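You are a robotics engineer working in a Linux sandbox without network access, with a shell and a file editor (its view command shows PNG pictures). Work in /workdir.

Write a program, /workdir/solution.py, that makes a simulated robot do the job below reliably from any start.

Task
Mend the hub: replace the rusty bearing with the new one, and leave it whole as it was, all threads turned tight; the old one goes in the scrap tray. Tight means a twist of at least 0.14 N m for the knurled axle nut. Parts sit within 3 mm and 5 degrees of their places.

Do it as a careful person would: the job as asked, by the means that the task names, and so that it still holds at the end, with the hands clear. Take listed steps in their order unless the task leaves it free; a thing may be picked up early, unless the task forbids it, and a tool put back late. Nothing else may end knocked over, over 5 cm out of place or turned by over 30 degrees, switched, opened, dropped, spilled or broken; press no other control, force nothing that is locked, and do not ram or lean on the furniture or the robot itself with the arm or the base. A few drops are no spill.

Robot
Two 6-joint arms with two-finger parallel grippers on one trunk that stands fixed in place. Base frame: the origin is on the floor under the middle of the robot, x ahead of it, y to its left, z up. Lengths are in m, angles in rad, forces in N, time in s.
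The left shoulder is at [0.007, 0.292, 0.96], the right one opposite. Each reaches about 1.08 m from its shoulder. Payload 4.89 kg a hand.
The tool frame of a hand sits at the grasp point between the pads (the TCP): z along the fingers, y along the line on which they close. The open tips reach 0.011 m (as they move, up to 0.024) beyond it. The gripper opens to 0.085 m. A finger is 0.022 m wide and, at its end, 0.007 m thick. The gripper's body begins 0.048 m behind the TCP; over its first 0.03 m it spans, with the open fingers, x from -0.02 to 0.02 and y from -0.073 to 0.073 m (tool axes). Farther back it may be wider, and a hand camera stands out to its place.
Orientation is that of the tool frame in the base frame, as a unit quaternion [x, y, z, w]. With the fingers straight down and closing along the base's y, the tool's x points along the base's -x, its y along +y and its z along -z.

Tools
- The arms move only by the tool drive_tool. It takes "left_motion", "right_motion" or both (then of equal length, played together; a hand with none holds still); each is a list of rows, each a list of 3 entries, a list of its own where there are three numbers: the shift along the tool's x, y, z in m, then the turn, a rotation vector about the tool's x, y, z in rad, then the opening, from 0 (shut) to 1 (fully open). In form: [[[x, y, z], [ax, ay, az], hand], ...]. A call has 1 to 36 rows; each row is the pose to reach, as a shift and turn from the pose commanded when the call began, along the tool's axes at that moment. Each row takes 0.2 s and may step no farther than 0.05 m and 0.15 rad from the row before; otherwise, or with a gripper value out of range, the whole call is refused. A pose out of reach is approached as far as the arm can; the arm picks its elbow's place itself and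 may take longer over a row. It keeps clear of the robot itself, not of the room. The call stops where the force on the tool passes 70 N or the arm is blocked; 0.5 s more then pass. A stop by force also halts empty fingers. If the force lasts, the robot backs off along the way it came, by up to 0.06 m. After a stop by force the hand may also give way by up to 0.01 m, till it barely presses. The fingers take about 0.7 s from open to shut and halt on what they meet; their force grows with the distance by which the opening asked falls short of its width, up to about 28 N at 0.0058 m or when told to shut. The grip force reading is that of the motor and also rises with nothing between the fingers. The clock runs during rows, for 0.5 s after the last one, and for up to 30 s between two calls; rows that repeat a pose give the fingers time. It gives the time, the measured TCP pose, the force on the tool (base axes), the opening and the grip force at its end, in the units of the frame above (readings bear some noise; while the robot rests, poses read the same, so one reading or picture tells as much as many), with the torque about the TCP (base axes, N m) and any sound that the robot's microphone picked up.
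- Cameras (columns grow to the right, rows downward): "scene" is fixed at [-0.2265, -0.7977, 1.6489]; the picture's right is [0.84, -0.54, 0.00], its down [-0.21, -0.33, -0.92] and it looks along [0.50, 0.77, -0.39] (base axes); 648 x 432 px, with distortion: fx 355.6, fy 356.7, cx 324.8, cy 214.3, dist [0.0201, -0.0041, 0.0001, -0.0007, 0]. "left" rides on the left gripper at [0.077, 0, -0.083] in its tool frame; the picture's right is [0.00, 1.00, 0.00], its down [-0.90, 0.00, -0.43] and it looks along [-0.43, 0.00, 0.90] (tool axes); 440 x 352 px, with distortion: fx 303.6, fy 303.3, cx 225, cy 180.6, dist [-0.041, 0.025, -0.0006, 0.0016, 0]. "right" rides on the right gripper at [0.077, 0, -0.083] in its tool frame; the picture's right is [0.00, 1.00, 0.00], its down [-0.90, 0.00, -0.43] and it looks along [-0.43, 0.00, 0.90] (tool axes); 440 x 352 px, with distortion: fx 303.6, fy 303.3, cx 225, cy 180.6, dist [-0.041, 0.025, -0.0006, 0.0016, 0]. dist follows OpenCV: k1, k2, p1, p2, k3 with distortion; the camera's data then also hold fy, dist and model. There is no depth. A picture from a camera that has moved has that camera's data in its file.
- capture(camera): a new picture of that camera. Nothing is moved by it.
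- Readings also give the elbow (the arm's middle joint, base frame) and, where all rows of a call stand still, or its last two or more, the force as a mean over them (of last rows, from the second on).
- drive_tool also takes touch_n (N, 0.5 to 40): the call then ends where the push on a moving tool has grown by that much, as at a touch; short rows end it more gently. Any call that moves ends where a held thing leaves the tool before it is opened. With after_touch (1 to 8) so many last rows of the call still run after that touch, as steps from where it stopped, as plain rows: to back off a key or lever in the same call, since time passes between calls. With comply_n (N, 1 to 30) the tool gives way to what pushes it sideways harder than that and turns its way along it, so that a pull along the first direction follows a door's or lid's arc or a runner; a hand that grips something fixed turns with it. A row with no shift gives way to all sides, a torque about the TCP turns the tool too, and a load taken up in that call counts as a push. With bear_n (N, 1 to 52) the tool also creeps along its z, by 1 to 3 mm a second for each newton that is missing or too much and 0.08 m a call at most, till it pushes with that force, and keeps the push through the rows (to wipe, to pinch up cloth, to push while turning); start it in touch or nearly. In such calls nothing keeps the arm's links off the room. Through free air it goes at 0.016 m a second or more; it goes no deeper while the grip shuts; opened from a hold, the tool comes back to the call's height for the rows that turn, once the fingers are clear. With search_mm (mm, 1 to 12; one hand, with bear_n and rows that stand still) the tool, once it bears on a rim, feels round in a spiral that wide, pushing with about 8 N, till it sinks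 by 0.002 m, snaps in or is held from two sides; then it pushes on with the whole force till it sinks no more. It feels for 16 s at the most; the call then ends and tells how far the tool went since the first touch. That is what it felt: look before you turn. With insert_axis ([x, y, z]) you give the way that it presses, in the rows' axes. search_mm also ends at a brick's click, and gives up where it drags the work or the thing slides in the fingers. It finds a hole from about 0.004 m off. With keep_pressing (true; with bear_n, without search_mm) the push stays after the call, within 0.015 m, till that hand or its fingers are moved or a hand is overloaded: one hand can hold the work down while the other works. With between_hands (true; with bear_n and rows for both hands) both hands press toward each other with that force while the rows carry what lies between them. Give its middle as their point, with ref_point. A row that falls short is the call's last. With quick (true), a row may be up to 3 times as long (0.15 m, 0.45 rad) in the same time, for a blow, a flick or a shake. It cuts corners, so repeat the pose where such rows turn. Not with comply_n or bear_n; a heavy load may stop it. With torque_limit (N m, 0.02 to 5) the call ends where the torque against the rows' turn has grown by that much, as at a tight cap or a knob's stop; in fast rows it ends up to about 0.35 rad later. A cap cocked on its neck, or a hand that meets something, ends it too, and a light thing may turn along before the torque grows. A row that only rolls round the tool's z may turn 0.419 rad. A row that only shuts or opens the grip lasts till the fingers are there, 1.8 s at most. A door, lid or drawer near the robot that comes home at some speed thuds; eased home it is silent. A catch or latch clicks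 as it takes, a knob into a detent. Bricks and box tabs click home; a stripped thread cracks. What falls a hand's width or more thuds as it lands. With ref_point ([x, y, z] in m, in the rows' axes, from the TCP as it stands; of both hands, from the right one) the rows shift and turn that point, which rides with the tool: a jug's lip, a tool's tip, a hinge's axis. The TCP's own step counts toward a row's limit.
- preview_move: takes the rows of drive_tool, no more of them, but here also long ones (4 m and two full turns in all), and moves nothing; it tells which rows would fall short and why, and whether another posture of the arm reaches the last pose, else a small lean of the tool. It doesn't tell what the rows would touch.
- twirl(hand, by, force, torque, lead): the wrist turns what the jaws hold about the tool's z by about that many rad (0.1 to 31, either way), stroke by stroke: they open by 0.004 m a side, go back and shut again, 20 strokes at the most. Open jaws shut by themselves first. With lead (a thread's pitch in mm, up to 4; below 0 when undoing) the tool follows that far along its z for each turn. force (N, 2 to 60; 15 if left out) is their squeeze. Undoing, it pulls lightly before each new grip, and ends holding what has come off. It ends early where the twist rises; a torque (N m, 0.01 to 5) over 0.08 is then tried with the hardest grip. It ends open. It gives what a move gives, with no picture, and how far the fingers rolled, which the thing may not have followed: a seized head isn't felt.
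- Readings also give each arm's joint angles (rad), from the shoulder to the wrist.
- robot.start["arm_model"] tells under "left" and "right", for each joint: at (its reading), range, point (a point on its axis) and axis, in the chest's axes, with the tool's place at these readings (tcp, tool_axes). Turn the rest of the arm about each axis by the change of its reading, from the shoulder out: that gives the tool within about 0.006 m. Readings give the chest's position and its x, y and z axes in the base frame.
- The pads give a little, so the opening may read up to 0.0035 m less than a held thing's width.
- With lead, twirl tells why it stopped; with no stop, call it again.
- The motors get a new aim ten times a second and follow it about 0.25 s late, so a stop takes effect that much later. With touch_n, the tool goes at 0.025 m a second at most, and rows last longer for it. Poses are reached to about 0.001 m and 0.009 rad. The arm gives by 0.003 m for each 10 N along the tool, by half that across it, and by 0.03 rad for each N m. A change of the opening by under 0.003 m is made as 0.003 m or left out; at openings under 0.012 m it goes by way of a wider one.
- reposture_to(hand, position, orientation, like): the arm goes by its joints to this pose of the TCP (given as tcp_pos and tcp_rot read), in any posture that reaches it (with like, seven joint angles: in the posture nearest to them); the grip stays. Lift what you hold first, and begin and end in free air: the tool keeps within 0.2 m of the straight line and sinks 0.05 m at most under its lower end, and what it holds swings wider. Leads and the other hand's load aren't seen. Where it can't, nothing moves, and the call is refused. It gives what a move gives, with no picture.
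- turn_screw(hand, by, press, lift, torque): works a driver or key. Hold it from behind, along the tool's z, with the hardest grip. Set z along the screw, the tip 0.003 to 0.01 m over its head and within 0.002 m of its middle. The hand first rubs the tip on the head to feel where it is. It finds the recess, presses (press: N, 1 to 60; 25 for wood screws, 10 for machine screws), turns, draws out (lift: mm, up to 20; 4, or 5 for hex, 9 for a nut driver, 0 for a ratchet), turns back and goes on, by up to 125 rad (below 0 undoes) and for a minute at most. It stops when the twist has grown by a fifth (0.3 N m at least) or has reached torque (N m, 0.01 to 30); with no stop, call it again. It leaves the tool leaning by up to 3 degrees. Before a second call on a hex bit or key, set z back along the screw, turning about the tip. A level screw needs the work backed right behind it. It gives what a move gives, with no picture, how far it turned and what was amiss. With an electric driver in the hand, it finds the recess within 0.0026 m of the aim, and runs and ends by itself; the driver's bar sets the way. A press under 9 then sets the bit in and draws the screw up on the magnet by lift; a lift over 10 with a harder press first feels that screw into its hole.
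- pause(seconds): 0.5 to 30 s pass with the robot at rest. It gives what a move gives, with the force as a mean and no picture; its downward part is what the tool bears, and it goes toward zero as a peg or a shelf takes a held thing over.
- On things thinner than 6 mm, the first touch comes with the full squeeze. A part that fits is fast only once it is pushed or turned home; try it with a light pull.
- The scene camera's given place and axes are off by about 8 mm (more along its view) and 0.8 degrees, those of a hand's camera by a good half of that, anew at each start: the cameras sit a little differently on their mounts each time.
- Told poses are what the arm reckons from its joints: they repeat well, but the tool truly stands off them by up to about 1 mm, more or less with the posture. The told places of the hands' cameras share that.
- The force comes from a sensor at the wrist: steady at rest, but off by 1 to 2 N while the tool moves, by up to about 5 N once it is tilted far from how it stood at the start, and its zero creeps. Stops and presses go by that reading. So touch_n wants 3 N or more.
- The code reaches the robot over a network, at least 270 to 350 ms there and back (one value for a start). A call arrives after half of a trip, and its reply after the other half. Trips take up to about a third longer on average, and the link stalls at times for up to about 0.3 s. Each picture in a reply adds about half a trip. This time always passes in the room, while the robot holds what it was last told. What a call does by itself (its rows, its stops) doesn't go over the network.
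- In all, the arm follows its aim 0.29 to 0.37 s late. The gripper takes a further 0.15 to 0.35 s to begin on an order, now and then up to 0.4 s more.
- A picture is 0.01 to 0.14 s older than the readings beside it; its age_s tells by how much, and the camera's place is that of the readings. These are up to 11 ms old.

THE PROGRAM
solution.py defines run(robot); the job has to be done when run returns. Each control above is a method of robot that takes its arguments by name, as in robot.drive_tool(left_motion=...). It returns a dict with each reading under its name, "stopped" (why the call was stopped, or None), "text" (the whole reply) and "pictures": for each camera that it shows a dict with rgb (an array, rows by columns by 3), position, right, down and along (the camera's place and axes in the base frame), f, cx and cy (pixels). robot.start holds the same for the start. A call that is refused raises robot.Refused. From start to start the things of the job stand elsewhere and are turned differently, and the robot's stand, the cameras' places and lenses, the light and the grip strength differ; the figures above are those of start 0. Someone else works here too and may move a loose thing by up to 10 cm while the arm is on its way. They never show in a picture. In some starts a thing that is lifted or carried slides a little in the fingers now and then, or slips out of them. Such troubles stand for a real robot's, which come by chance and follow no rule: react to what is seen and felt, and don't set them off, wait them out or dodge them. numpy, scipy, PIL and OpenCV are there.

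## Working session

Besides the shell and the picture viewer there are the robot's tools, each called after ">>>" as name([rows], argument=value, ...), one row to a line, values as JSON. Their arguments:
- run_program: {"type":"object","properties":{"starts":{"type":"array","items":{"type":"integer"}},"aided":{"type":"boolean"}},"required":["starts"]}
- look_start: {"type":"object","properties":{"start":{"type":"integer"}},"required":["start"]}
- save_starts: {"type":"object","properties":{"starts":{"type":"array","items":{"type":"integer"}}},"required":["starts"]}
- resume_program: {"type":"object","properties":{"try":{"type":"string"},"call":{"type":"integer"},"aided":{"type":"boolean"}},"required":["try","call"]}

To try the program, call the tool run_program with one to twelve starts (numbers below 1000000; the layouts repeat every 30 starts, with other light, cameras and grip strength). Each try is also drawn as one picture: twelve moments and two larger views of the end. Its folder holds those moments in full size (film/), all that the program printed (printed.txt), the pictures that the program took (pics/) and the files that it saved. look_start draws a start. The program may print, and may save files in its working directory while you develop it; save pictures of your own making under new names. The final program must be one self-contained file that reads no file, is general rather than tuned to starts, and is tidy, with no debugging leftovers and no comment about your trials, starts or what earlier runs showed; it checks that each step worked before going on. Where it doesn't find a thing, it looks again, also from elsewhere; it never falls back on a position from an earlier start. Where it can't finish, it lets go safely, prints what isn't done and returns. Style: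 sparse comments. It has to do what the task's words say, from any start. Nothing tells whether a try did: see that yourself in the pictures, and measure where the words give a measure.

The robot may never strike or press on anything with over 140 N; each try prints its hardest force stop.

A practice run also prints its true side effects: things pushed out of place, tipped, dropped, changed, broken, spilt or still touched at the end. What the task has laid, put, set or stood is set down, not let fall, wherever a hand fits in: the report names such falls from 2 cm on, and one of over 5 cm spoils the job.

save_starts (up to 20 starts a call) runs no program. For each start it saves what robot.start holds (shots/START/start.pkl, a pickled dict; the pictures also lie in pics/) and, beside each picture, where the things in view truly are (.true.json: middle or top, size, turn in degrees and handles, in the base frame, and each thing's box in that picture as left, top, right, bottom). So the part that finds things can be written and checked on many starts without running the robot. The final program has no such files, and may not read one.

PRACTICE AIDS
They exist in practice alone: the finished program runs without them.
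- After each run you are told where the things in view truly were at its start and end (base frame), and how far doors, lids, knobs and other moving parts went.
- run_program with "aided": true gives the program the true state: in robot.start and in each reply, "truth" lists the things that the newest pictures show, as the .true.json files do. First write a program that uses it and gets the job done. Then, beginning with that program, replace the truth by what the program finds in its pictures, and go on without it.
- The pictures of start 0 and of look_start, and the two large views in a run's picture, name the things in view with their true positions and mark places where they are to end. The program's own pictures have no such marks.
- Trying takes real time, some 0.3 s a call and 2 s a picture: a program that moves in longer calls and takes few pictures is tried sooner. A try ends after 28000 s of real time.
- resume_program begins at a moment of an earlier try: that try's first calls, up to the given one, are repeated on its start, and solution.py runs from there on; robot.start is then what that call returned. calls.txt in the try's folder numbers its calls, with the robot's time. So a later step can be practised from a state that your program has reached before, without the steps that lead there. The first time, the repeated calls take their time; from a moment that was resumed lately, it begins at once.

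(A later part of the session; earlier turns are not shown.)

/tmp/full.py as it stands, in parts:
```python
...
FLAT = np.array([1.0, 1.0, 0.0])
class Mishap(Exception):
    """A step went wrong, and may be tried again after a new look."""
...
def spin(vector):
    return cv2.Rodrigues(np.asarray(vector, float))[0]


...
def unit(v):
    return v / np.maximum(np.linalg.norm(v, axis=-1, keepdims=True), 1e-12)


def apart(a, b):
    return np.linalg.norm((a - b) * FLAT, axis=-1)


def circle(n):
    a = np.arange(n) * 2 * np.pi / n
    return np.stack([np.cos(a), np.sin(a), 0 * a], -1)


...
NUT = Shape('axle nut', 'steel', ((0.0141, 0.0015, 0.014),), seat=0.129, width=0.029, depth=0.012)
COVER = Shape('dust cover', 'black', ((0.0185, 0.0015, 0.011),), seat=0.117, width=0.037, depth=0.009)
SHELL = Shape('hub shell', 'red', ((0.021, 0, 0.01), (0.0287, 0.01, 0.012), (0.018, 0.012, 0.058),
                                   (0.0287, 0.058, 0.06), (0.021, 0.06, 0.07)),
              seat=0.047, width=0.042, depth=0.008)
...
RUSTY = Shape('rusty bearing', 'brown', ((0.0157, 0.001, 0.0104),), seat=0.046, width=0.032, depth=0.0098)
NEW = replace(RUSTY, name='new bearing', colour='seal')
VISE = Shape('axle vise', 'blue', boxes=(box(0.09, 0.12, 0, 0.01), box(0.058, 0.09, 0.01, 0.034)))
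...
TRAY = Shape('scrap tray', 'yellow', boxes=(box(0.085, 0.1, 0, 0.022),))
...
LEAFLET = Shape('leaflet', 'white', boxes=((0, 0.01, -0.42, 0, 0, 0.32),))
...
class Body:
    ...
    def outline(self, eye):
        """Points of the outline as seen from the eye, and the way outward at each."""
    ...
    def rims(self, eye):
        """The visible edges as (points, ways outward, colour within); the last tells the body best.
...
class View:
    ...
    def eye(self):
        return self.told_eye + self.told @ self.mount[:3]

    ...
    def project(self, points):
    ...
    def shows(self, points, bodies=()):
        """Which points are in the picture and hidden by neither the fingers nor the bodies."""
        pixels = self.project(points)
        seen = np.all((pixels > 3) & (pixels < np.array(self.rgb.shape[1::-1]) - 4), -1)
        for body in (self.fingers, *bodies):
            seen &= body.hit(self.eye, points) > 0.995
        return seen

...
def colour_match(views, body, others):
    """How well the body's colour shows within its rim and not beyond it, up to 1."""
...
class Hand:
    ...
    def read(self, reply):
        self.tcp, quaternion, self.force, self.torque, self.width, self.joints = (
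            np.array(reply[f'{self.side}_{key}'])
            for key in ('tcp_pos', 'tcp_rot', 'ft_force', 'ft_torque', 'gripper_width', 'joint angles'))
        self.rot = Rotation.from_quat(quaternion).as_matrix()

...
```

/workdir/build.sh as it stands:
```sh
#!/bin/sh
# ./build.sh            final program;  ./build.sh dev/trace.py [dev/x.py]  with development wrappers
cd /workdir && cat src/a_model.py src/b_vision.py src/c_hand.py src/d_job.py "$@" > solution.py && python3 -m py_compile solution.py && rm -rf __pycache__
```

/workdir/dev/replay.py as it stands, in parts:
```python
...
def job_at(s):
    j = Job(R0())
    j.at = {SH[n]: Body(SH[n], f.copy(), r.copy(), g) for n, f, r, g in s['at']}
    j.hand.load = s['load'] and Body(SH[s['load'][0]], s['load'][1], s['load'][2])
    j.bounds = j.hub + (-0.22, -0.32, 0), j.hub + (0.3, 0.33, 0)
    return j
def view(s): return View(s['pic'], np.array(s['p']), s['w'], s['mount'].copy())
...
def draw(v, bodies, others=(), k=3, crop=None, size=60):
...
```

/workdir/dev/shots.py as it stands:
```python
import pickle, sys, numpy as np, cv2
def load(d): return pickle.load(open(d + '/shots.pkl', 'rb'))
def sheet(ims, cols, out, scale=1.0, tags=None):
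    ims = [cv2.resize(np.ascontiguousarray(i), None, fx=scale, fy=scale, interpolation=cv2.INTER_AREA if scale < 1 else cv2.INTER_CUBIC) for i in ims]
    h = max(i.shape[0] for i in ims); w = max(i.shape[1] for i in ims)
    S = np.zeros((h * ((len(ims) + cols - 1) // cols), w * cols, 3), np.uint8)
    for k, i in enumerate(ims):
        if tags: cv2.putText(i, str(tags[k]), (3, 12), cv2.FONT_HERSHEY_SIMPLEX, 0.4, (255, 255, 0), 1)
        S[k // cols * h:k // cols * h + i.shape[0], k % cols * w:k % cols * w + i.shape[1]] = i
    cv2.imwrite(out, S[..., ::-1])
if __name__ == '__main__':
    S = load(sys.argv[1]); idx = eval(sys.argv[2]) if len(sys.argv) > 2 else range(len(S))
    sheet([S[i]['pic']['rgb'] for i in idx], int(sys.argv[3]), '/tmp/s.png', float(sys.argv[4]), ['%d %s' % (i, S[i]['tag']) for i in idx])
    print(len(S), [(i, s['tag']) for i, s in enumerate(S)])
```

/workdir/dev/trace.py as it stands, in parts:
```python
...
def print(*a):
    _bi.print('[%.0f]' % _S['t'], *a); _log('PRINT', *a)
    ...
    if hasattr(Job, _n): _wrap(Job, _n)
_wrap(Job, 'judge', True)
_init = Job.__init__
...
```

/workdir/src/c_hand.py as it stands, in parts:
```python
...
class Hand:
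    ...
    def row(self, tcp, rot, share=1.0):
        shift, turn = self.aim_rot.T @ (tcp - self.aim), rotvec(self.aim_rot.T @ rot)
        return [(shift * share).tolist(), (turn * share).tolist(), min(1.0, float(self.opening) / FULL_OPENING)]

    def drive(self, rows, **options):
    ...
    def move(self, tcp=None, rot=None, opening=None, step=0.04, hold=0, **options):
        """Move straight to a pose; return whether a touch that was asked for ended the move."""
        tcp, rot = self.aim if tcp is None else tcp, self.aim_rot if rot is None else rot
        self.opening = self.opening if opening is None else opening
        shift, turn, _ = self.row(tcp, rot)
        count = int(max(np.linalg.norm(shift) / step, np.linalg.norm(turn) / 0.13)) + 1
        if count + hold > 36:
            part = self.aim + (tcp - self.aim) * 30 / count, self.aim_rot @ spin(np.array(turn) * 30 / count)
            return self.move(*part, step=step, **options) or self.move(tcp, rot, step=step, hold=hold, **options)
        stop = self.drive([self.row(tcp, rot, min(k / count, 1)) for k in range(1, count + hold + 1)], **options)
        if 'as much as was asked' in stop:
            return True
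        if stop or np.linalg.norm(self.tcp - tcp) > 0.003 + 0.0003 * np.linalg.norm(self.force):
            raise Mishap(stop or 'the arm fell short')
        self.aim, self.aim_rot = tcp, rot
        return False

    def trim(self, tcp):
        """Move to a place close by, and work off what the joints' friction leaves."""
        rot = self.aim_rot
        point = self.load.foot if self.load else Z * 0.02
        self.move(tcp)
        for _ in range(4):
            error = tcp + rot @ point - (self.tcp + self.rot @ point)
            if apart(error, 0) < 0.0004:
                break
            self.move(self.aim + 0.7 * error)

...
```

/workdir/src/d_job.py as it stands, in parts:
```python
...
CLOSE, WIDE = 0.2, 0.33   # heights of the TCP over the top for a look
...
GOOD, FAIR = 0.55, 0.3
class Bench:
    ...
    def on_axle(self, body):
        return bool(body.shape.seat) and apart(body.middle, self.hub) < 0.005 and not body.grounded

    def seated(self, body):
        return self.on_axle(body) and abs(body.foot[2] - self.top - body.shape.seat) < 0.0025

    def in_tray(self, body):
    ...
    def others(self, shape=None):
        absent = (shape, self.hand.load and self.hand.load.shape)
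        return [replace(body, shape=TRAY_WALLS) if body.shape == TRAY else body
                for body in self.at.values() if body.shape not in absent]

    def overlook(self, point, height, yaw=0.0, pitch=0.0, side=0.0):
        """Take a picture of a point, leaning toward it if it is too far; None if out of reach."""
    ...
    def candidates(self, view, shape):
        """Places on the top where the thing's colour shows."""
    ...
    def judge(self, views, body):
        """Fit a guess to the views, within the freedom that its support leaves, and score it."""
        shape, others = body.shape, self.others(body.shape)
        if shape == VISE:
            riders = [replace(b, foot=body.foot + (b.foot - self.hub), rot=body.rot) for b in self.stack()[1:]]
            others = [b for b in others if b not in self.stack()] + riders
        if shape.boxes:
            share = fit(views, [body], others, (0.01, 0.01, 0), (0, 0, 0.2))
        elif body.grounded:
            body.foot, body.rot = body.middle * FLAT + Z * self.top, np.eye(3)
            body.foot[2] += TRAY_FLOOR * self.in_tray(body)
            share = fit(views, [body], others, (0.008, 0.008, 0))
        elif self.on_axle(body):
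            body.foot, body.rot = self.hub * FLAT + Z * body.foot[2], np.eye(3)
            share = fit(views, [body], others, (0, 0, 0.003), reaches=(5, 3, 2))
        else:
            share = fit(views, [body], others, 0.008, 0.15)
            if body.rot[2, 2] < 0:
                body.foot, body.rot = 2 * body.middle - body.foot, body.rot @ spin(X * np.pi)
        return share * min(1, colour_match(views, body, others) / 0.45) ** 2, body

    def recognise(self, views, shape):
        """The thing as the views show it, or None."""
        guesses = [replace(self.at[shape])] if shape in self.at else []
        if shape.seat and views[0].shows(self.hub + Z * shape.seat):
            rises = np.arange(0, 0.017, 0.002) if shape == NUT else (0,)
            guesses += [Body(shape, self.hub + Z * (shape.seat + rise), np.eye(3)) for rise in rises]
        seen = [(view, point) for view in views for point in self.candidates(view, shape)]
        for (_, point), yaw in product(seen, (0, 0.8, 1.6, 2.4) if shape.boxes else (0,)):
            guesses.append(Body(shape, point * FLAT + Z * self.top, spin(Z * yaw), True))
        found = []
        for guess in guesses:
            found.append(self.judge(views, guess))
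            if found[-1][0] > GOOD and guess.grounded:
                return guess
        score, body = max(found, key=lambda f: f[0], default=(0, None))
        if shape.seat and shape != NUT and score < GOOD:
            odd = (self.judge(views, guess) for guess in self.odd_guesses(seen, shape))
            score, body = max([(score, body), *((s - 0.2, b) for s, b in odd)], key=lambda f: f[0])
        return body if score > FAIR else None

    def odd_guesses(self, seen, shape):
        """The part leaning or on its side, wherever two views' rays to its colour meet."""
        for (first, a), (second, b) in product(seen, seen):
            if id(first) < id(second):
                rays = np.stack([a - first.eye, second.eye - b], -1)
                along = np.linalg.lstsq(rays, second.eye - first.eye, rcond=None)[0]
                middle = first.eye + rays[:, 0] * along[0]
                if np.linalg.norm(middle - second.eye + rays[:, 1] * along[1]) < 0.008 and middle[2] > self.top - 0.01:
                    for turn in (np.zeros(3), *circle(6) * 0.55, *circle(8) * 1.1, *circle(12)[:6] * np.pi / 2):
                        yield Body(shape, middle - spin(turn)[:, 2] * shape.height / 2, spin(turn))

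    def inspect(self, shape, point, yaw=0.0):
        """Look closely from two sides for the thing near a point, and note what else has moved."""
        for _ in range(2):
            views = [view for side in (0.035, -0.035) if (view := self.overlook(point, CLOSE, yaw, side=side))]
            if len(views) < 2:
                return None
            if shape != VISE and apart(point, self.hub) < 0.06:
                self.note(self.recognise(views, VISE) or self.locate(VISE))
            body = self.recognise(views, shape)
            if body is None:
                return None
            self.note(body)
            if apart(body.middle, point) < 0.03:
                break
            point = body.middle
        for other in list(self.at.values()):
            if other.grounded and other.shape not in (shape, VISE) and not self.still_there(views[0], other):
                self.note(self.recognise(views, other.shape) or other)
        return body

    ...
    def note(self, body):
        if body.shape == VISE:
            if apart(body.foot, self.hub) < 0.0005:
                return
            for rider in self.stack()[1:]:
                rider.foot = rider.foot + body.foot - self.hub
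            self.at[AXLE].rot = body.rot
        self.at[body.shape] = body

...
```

```bash
cd /workdir && awk '$1>347 && $1<355' runs/017_start14/log.txt | grep "judge.*dust" | cut -c1-150 | head -6;  awk '$1>348 && $1<355' runs/017_start0/log.txt | grep "judge.*dust" | cut -c1-150| head -6
cat > /tmp/t.py <<'E'
exec(open('/workdir/dev/replay.py').read())
ims=[]
for d,idx in (('runs/017_start14',(23,24)),('runs/017_start0',(27,28))):
    S=load(d); shape=COVER
    j=job_at(S[idx[0]]); V=[view(S[i]) for i in idx]
    b=Body(COVER,j.hub+Z*COVER.seat,np.eye(3)); sc,b=j.judge(V,b); print(sc,b.foot,colour_match(V,b,j.others(shape)), [x.shape.name for x in j.others(shape)], j.at[NUT].foot)
    ims+=[draw(v,[b],j.others(shape),k=4,crop=b.middle,size=60) for v in V]
sheet(ims,2,'/tmp/s.png')
E
python3 /tmp/t.py
```

```text
 353.4        = judge (0.4557, <dust cover [ 0.6365 -0.1099  0.9725] tilt 0.00 err_mm [-3.5  0.1  6. ]>) cpu 0.0
 353.4        = judge (0.4557, <dust cover [ 0.6365 -0.1099  0.9725] tilt 0.00 err_mm [-3.5  0.1  6. ]>) cpu 0.0
 353.4        = judge (0.1579, <dust cover [ 0.6983 -0.0778  0.8499] tilt 0.00 G err_mm [  58.3   32.2 -116.6]>) cpu 0.1
 353.4        = judge (0.1492, <dust cover [ 0.6985 -0.1374  0.8499] tilt 0.00 G err_mm [  58.5  -27.4 -116.6]>) cpu 0.1
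 353.4        = judge (0.7552, <dust cover [0.9901 0.075  0.8499] tilt 0.00 G err_mm [ 350.1  185.  -116.6]>) cpu 0.1
 353.5        = judge (0.8701, <dust cover [ 0.7392 -0.11    0.9681] tilt 0.00 err_mm [-0.8  0.   1.6]>) cpu 0.0
 353.5        = judge (0.8701, <dust cover [ 0.7392 -0.11    0.9681] tilt 0.00 err_mm [-0.8  0.   1.6]>) cpu 0.0
 353.5        = judge (0.1134, <dust cover [ 0.7951 -0.0754  0.8501] tilt 0.00 G err_mm [  55.1   34.6 -116.4]>) cpu 0.1
 353.5        = judge (0.1329, <dust cover [ 0.7964 -0.1391  0.8501] tilt 0.00 G err_mm [  56.4  -29.1 -116.4]>) cpu 0.1
 353.5        = judge (0.8120, <dust cover [1.0873 0.056  0.8501] tilt 0.00 G err_mm [ 347.3  166.  -116.4]>) cpu 0.1
0.8225269109010697 [ 0.64   -0.11    0.9676] 0.82900965 ['axle vise', 'axle', 'hub shell', 'leaflet', 'scrap tray', 'new bearing', 'rusty bearing', 'spacer sleeve', 'axle nut'] [ 0.5197 -0.0408  0.8499]
0.8053127931223976 [ 0.7398 -0.1101  0.9672] 0.9275638 ['axle vise', 'axle', 'hub shell', 'leaflet', 'scrap tray', 'new bearing', 'rusty bearing', 'spacer sleeve', 'axle nut'] [ 0.6201 -0.1801  0.8501]
```

View /tmp/s.png

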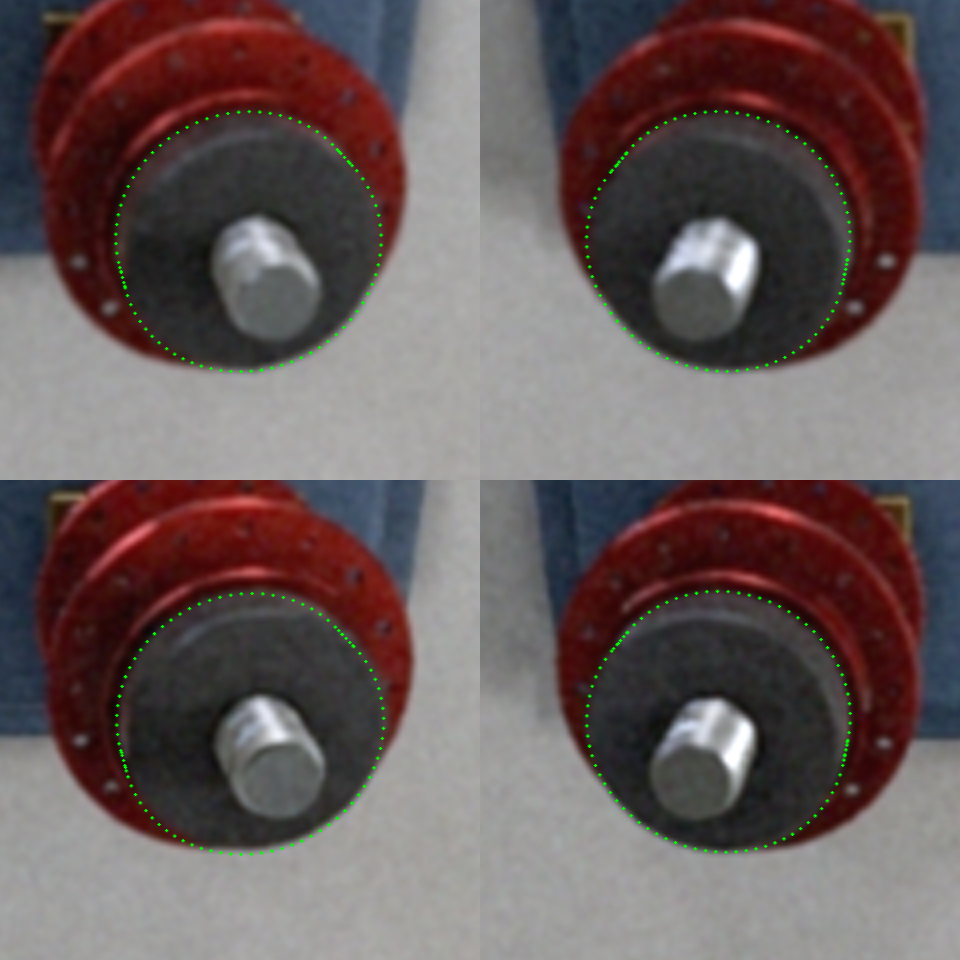

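```bash
cd /workdir && cat > /tmp/t.py <<'E'
exec(open('/workdir/dev/replay.py').read())
ims=[]
for d,idx,p in (('runs/017_start14',(23,7),(0.9901,0.075,0.85)),('runs/017_start0',(27,7),(1.0873,0.056,0.85))):
    S=load(d)
    j=job_at(S[idx[0]]); V=[view(S[i]) for i in idx]; print(j.hub, j.at[LEAFLET].foot-j.hub)
    ims+=[draw(v,[Body(COVER,np.array(p),np.eye(3)),],k=2) for v in V]
    for im,v in zip(ims[-2:],V):
        for u in v.project(j.at[LEAFLET].outline(v.eye)[0]): cv2.circle(im,tuple((u*2).astype(int)),1,(255,0,255),-1)
sheet(ims,2,'/tmp/s.png',0.8)
E
python3 /tmp/t.py
```

```text
[ 0.64   -0.11    0.8499] [0.159 0.108 0.   ]
[ 0.7398 -0.1101  0.8501] [0.147 0.114 0.   ]
```

View /tmp/s.png

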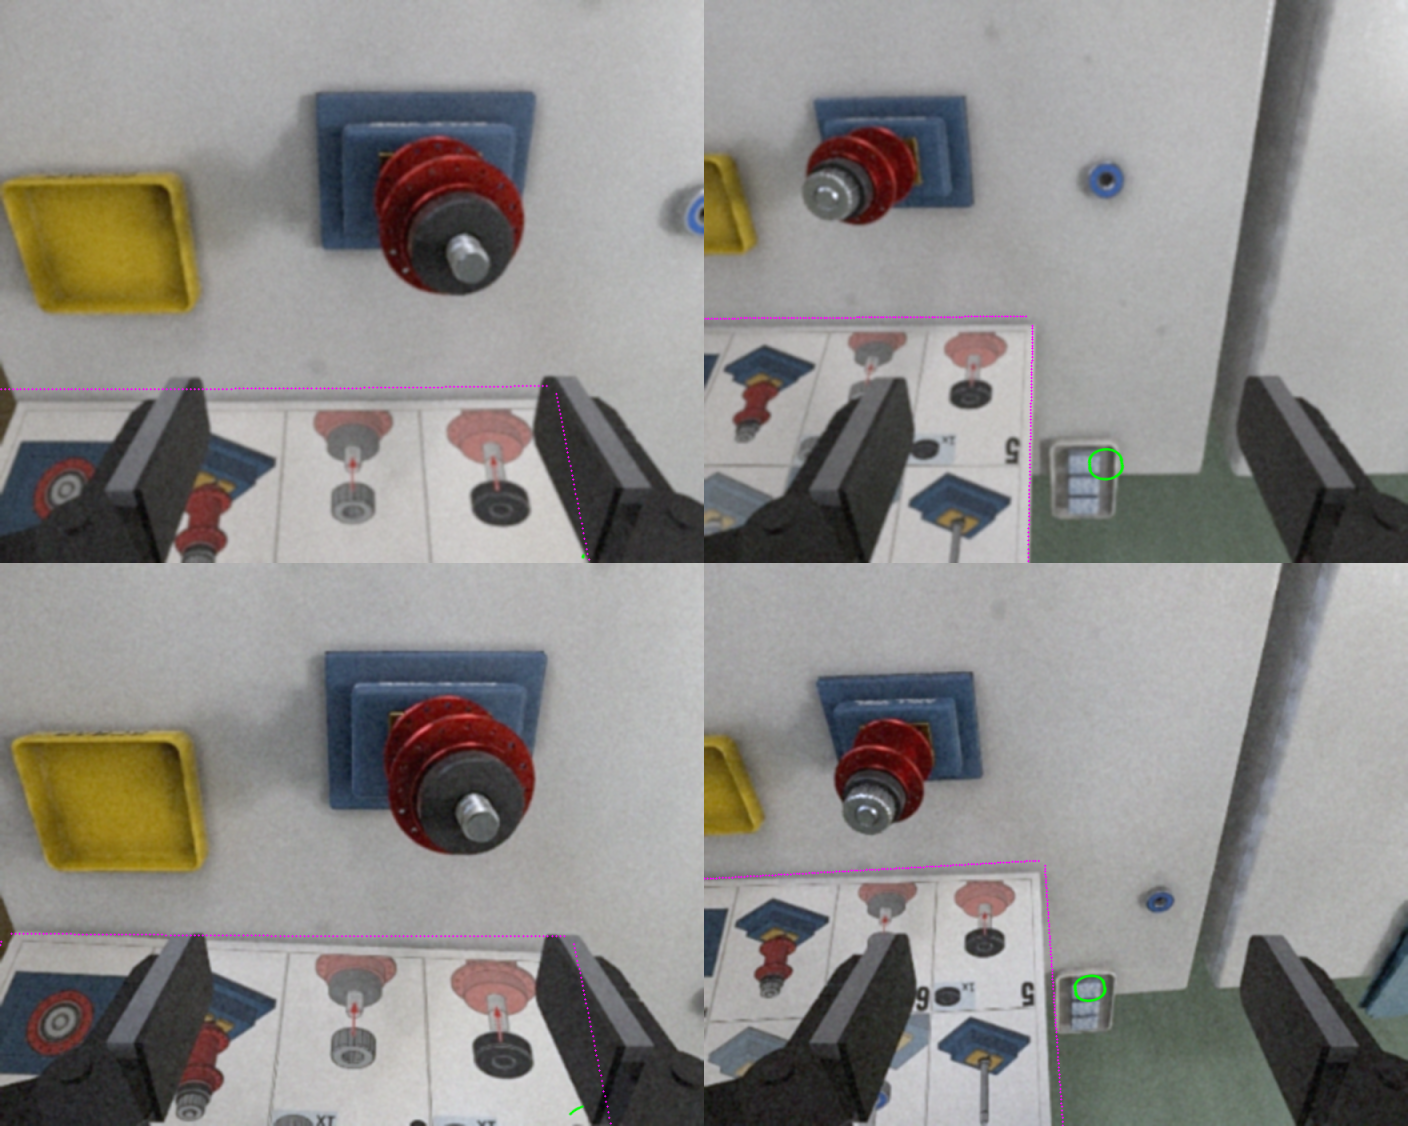

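```bash
cd /workdir && awk '$1>662 && $1<702' runs/017_start0/log.txt | grep -v judge | cut -c1-250; awk '$2>662 && $2<702' runs/017_start0/calls.txt | tr '\n' ';'; python3 - <<'E'
import pickle
S=pickle.load(open('/workdir/runs/017_start0/shots.pkl','rb'))
for i,s in enumerate(S):
    if 345<float(s['tag'])<430 or 660<float(s['tag'])<705: print(i,s['tag'],s['side'],s['p'],s['pic']['along'].round(2))
E
```

```text
 663.2        #258 capture 75
 663.2      = inspect <new bearing [0.944  0.1295 0.8501] tilt 0.00 G err_mm [-1.  -0.5  0.3]> cpu 0.2
 663.2    = locate <new bearing [0.944  0.1295 0.8501] tilt 0.00 G err_mm [-1.  -0.5  0.3]> cpu 0.2
 663.2    mount <new bearing [0.944  0.1295 0.8501] tilt 0.00 G err_mm [-1.  -0.5  0.3]>
 663.2      bring_to_axle <new bearing [0.944  0.1295 0.8501] tilt 0.00 G err_mm [-1.  -0.5  0.3]>
 663.2        grip_for right <new bearing [0.944  0.1295 0.8501] tilt 0.00 G err_mm [-1.  -0.5  0.3]> (0.5600)
 663.2        park <new bearing [0.944  0.1295 0.8501] tilt 0.00 G err_mm [-1.  -0.5  0.3]>
 663.2          grip_for right <new bearing [0.944  0.1295 0.8501] tilt 0.00 G err_mm [-1.  -0.5  0.3]> (0, 0.2800, 0.5600, 0.8000)
 663.2          use left
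 669.8          locate new bearing
 669.8            inspect new bearing [0.944  0.1295 0.8553]
 674.1            ! inspect Mishap the arm fell short
 674.1          ! locate Mishap the arm fell short
 674.1        ! park Mishap the arm fell short
 674.1      ! bring_to_axle Mishap the arm fell short
 674.1    ! mount Mishap the arm fell short
 674.1    PRINT Setback: the arm fell short.
 674.1    recover
 676.3    use right
 680.7    locate new bearing
 680.7      inspect new bearing [0.944  0.1295 0.8553]
 686.3        #265 capture 76
 688.1        #267 capture 77
 688.1      = inspect <new bearing [0.9446 0.1297 0.8501] tilt 0.00 G err_mm [-0.4 -0.3  0.3]> cpu 0.2
 688.1    = locate <new bearing [0.9446 0.1297 0.8501] tilt 0.00 G err_mm [-0.4 -0.3  0.3]> cpu 0.2
 688.1    mount <new bearing [0.9446 0.1297 0.8501] tilt 0.00 G err_mm [-0.4 -0.3  0.3]>
 688.1      bring_to_axle <new bearing [0.9446 0.1297 0.8501] tilt 0.00 G err_mm [-0.4 -0.3  0.3]>
 688.1        grip_for right <new bearing [0.9446 0.1297 0.8501] tilt 0.00 G err_mm [-0.4 -0.3  0.3]> (0.5600)
 688.1        park <new bearing [0.9446 0.1297 0.8501] tilt 0.00 G err_mm [-0.4 -0.3  0.3]>
 688.1          grip_for right <new bearing [0.9446 0.1297 0.8501] tilt 0.00 G err_mm [-0.4 -0.3  0.3]> (0, 0.2800, 0.5600, 0.8000)
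 688.1          use left
 694.7          locate new bearing
 694.7            inspect new bearing [0.9446 0.1297 0.8553]
 699.2              #270 capture 78
 701.0              #272 capture 79
 701.0            = inspect <new bearing [0.9447 0.1299 0.8501] tilt 0.00 G err_mm [-0.3 -0.1  0.3]> cpu 0.2
 701.0          = locate <new bearing [0.9447 0.1299 0.8501] tilt 0.00 G err_mm [-0.3 -0.1  0.3]> cpu 0.2
 701.0          take <new bearing [0.9447 0.1299 0.8501] tilt 0.00 G err_mm [-0.3 -0.1  0.3]> (0, 0.2800, 0.5600, 0.8000)
 701.0            reach_round <new bearing [0.9447 0.1299 0.8501] tilt 0.00 G err_mm [-0.3 -0.1  0.3]> (0, 0.2800, 0.5600, 0.8000)
 701.0              grip_for left <new bearing [0.9447 0.1299 0.8501] tilt 0.00 G err_mm [-0.3 -0.1  0.3]> (0, 0.2800, 0.5600, 0.8000)
 701.0                #273 preview ['every row is in reach']
 701.0              = grip_for ([0.9419 0.1299 0.876 ], R(z=[ 0.28  0.   -0.96] y=[0. 1. 0.]), 0.0460) cpu 0.2
257 663.2 s drive_tool;258 663.5 s capture;259 669.8 s drive_tool;260 674.1 s drive_tool;261 675.2 s drive_tool;262 676.3 s drive_tool;263 680.7 s drive_tool;264 686.3 s drive_tool;265 686.6 s capture;266 688.1 s drive_tool;267 688.5 s capture;268 694.7 s drive_tool;269 699.2 s drive_tool;270 699.5 s capture;271 701.0 s drive_tool;272 701.4 s capture;25 347 right [ 0.5957 -0.215   1.0498] [ 0.43 -0.   -0.9 ]
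26 349 right [ 0.5961 -0.1446  1.0496] [ 0.43 -0.   -0.9 ]
27 352 right [ 0.7574 -0.1452  1.0506] [ 0.43 -0.   -0.9 ]
28 354 right [ 0.7584 -0.0755  1.0504] [ 0.43 -0.   -0.9 ]
29 357 right [ 0.9174 -0.0359  1.0522] [ 0.81  0.17 -0.55]
30 359 right [0.9319 0.0362 1.0521] [ 0.81  0.17 -0.55]
31 383 right [0.8545 0.0769 1.0502] [ 0.79  0.22 -0.57]
32 385 right [0.872  0.1507 1.0504] [ 0.79  0.22 -0.57]
33 393 right [ 0.9015 -0.0446  1.0505] [ 0.81  0.17 -0.56]
34 394 right [0.9159 0.0275 1.0497] [ 0.81  0.17 -0.56]
35 409 left [ 0.7175 -0.0942  1.0712] [ 0.57 -0.1  -0.82]
36 412 left [ 0.7251 -0.0877  1.0405] [ 0.22  0.31 -0.92]
37 419 left [ 0.7257 -0.1084  1.0411] [ 0.21 -0.53 -0.82]
38 423 left [ 0.6902 -0.1103  1.0508] [ 0.78 -0.   -0.63]
39 425 left [ 0.7346 -0.0979  1.0404] [ 0.57 -0.11 -0.82]
40 429 left [0.9095 0.0464 1.052 ] [ 0.82 -0.15 -0.55]
74 661 right [0.8336 0.0489 1.0496] [ 0.7   0.17 -0.69]
75 663 right [0.8435 0.1209 1.0498] [ 0.7   0.17 -0.69]
76 686 right [0.8342 0.0488 1.05  ] [ 0.7   0.17 -0.69]
77 688 right [0.8437 0.1199 1.0505] [ 0.7   0.17 -0.69]
78 699 left [0.8819 0.1073 1.0491] [ 0.59 -0.06 -0.8 ]
79 701 left [0.8798 0.1782 1.0502] [ 0.59 -0.06 -0.8 ]
```

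```bash
cd /workdir && cat > dev/ed.py <<'E'
class Ed:
    def __init__(s, p): s.p = '/workdir/src/' + p; s.s = open(s.p).read()
    def sub(s, a, b):
        assert s.s.count(a) == 1, (s.s.count(a), a)
        s.s = s.s.replace(a, b); return s
    def span(s, a, b, new):
        assert s.s.count(a) == 1, (s.s.count(a), a)
        i = s.s.index(a); j = s.s.index(b, i + 1)
        s.s = s.s[:i] + new + s.s[j:]; return s
    def save(s): open(s.p, 'w').write(s.s)
E
python3 - <<'E'
import sys; sys.path.insert(0,'/workdir/dev')
from ed import Ed
e=Ed('c_hand.py')
e.span("        stop = self.drive([self.row(tcp, rot, min(k / count, 1))","    def trim(",'''        start, way = self.aim, tcp - self.aim
        stop = self.drive([self.row(tcp, rot, min(k / count, 1)) for k in range(1, count + hold + 1)], **options)
        if 'as much as was asked' in stop:
            self.aim, self.aim_rot = start + unit(way) * (unit(way) @ (self.tcp - start)), rot
            return True
        miss, length = np.linalg.norm([self.tcp - tcp, way], axis=1)
        if stop or miss > 0.003 + 0.02 * length + 0.0003 * np.linalg.norm(self.force):
            raise Mishap(stop or 'the arm fell short')
        self.aim_rot = rot
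        if miss > 0.002 and length > 0.08:
            return self.move(tcp, step=step, **options)
        self.aim = tcp
        return False

''').save()
e=Ed('d_job.py')
e.sub('''        return self.on_axle(body) and abs(body.foot[2] - self.top - body.shape.seat) < 0.0025
''','''        off = abs(body.foot[2] - self.top - body.shape.seat)
        return self.on_axle(body) and off < (0.0025 if body.shape == NUT else 0.004)
''')
e.sub('''        return share * min(1, colour_match(views, body, others) / 0.45) ** 2, body
''','''        in_sight = np.mean(np.concatenate([view.shows(body.rims(view.eye)[0][0], others) for view in views]))
        return share * (min(1, colour_match(views, body, others) / 0.45) * min(1, in_sight / 0.45)) ** 2, body
''')
e.span("    def recognise(","    def odd_guesses(",'''    def recognise(self, views, shape):
        """The thing as the views show it, or None: where expected, else standing elsewhere, else askew."""
        expected = [replace(self.at[shape])] if shape in self.at else []
        if shape.seat and views[0].shows(self.hub + Z * shape.seat):
            rises = np.arange(0, 0.017, 0.002) if shape == NUT else (0,)
            expected += [Body(shape, self.hub + Z * (shape.seat + rise), np.eye(3)) for rise in rises]
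        seen = [(view, point) for view in views for point in self.candidates(view, shape)]
        standing = [Body(shape, point * FLAT + Z * self.top, spin(Z * yaw), True)
                    for (_, point), yaw in product(seen, (0, 0.8, 1.6, 2.4) if shape.boxes else (0,))]
        askew = self.odd_guesses(seen, shape) if shape.seat and shape != NUT else ()
        best, found = FAIR, None
        for guesses in (expected, standing, askew):
            for guess in guesses:
                score = self.judge(views, guess) - 0.2 * (guess.tilt > 0)
                if score > best:
                    best, found = score, guess
            if best > (0.9 if shape.boxes else GOOD):
                break
        return found

''')
e.sub("min(1, in_sight / 0.45)) ** 2, body\n","min(1, in_sight / 0.45)) ** 2\n")
e.sub('''            views = [view for side in (0.035, -0.035) if (view := self.overlook(point, CLOSE, yaw, side=side))]
            if len(views) < 2:
                return None
            if shape != VISE and apart(point, self.hub) < 0.06:
''','''            at_hub = apart(point, self.hub) < 0.06
            views = [self.overlook(point, CLOSE, yaw, 0, 0.035), self.overlook(point, CLOSE, yaw, 0.45 * at_hub, -0.035)]
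            if None in views:
                return None
            if at_hub and shape != VISE:
''')
e.sub("if apart(body.foot, self.hub) < 0.0005:","if apart(body.foot, self.hub) < 0.0013:")
e.save()
E
sed -i "s/^_wrap(Job, 'judge', True)/_j = Job.judge\ndef _jj(self, views, body):\n    r = _j(self, views, body)\n    if r > 0.2: _log('= judge %.2f' % r, _fmt(body))\n    return r\nJob.judge = _jj/" dev/trace.py
grep -n "tilt" src/*.py
```

```text
src/a_model.py:122:    def tilt(self):
src/d_job.py:161:                score = self.judge(views, guess) - 0.2 * (guess.tilt > 0)
src/d_job.py:290:            if flip and (not pitch or body.tilt < 0.1) or inset and body.tilt < 0.1 or pitch > SLANT and not flip:
```

```bash
cd /workdir && sed -i 's/0.2 \* (guess.tilt > 0)/0.2 * (guess.tilt > 0.01)/' src/d_job.py && ./build.sh dev/trace.py && cat > /tmp/t.py <<'E'
exec(open('/workdir/dev/replay.py').read())
for d,idx,shape in (('runs/017_start14',(23,24),COVER),('runs/017_start14',(23,24),VISE),('runs/017_start0',(27,28),COVER),('runs/016_start14',(13,14),NEW),('runs/016_start14',(40,41),RUSTY),('runs/016_start14',(15,16),NUT),('runs/016_start14',(10,11),TRAY),('runs/017_start14',(23,24),NUT),('runs/017_start14',(23,24),SHELL)):
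    S=load(d)
    j=job_at(S[idx[0]]); V=[view(S[i]) for i in idx]; t=time.time()
    b=j.recognise(V,shape); print(shape.name, b and (b.foot,b.tilt,b.grounded,j.judge(V,replace(b))), time.time()-t)
E
python3 /tmp/t.py
```

```text
dust cover (array([ 0.64  , -0.11  ,  0.9676]), np.float64(0.0), False, np.float64(0.8217636557088958)) 0.20160841941833496
axle vise (array([ 0.6401, -0.1099,  0.8499]), np.float64(1.4901161193847656e-08), False, np.float64(1.0)) 0.18150067329406738
dust cover (array([ 0.7398, -0.1101,  0.9672]), np.float64(0.0), False, np.float64(0.7949701497952143)) 0.197037935256958
new bearing (array([0.6626, 0.0651, 0.8502]), np.float64(0.0), True, np.float64(0.7839690887115218)) 0.33019471168518066
rusty bearing (array([ 0.6818, -0.3002,  0.8542]), np.float64(0.0), True, np.float64(0.7663602980087533)) 0.18163418769836426
axle nut (array([ 0.6399, -0.1099,  0.979 ]), np.float64(0.0), False, np.float64(0.821943895205071)) 0.4169139862060547
scrap tray (array([ 0.6811, -0.2999,  0.8502]), np.float64(0.0), True, np.float64(0.8713384707600383)) 0.7932155132293701
axle nut None 0.6804189682006836
hub shell (array([ 0.64  , -0.11  ,  0.8967]), np.float64(0.0), False, np.float64(0.987566705913313)) 0.16225481033325195
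```

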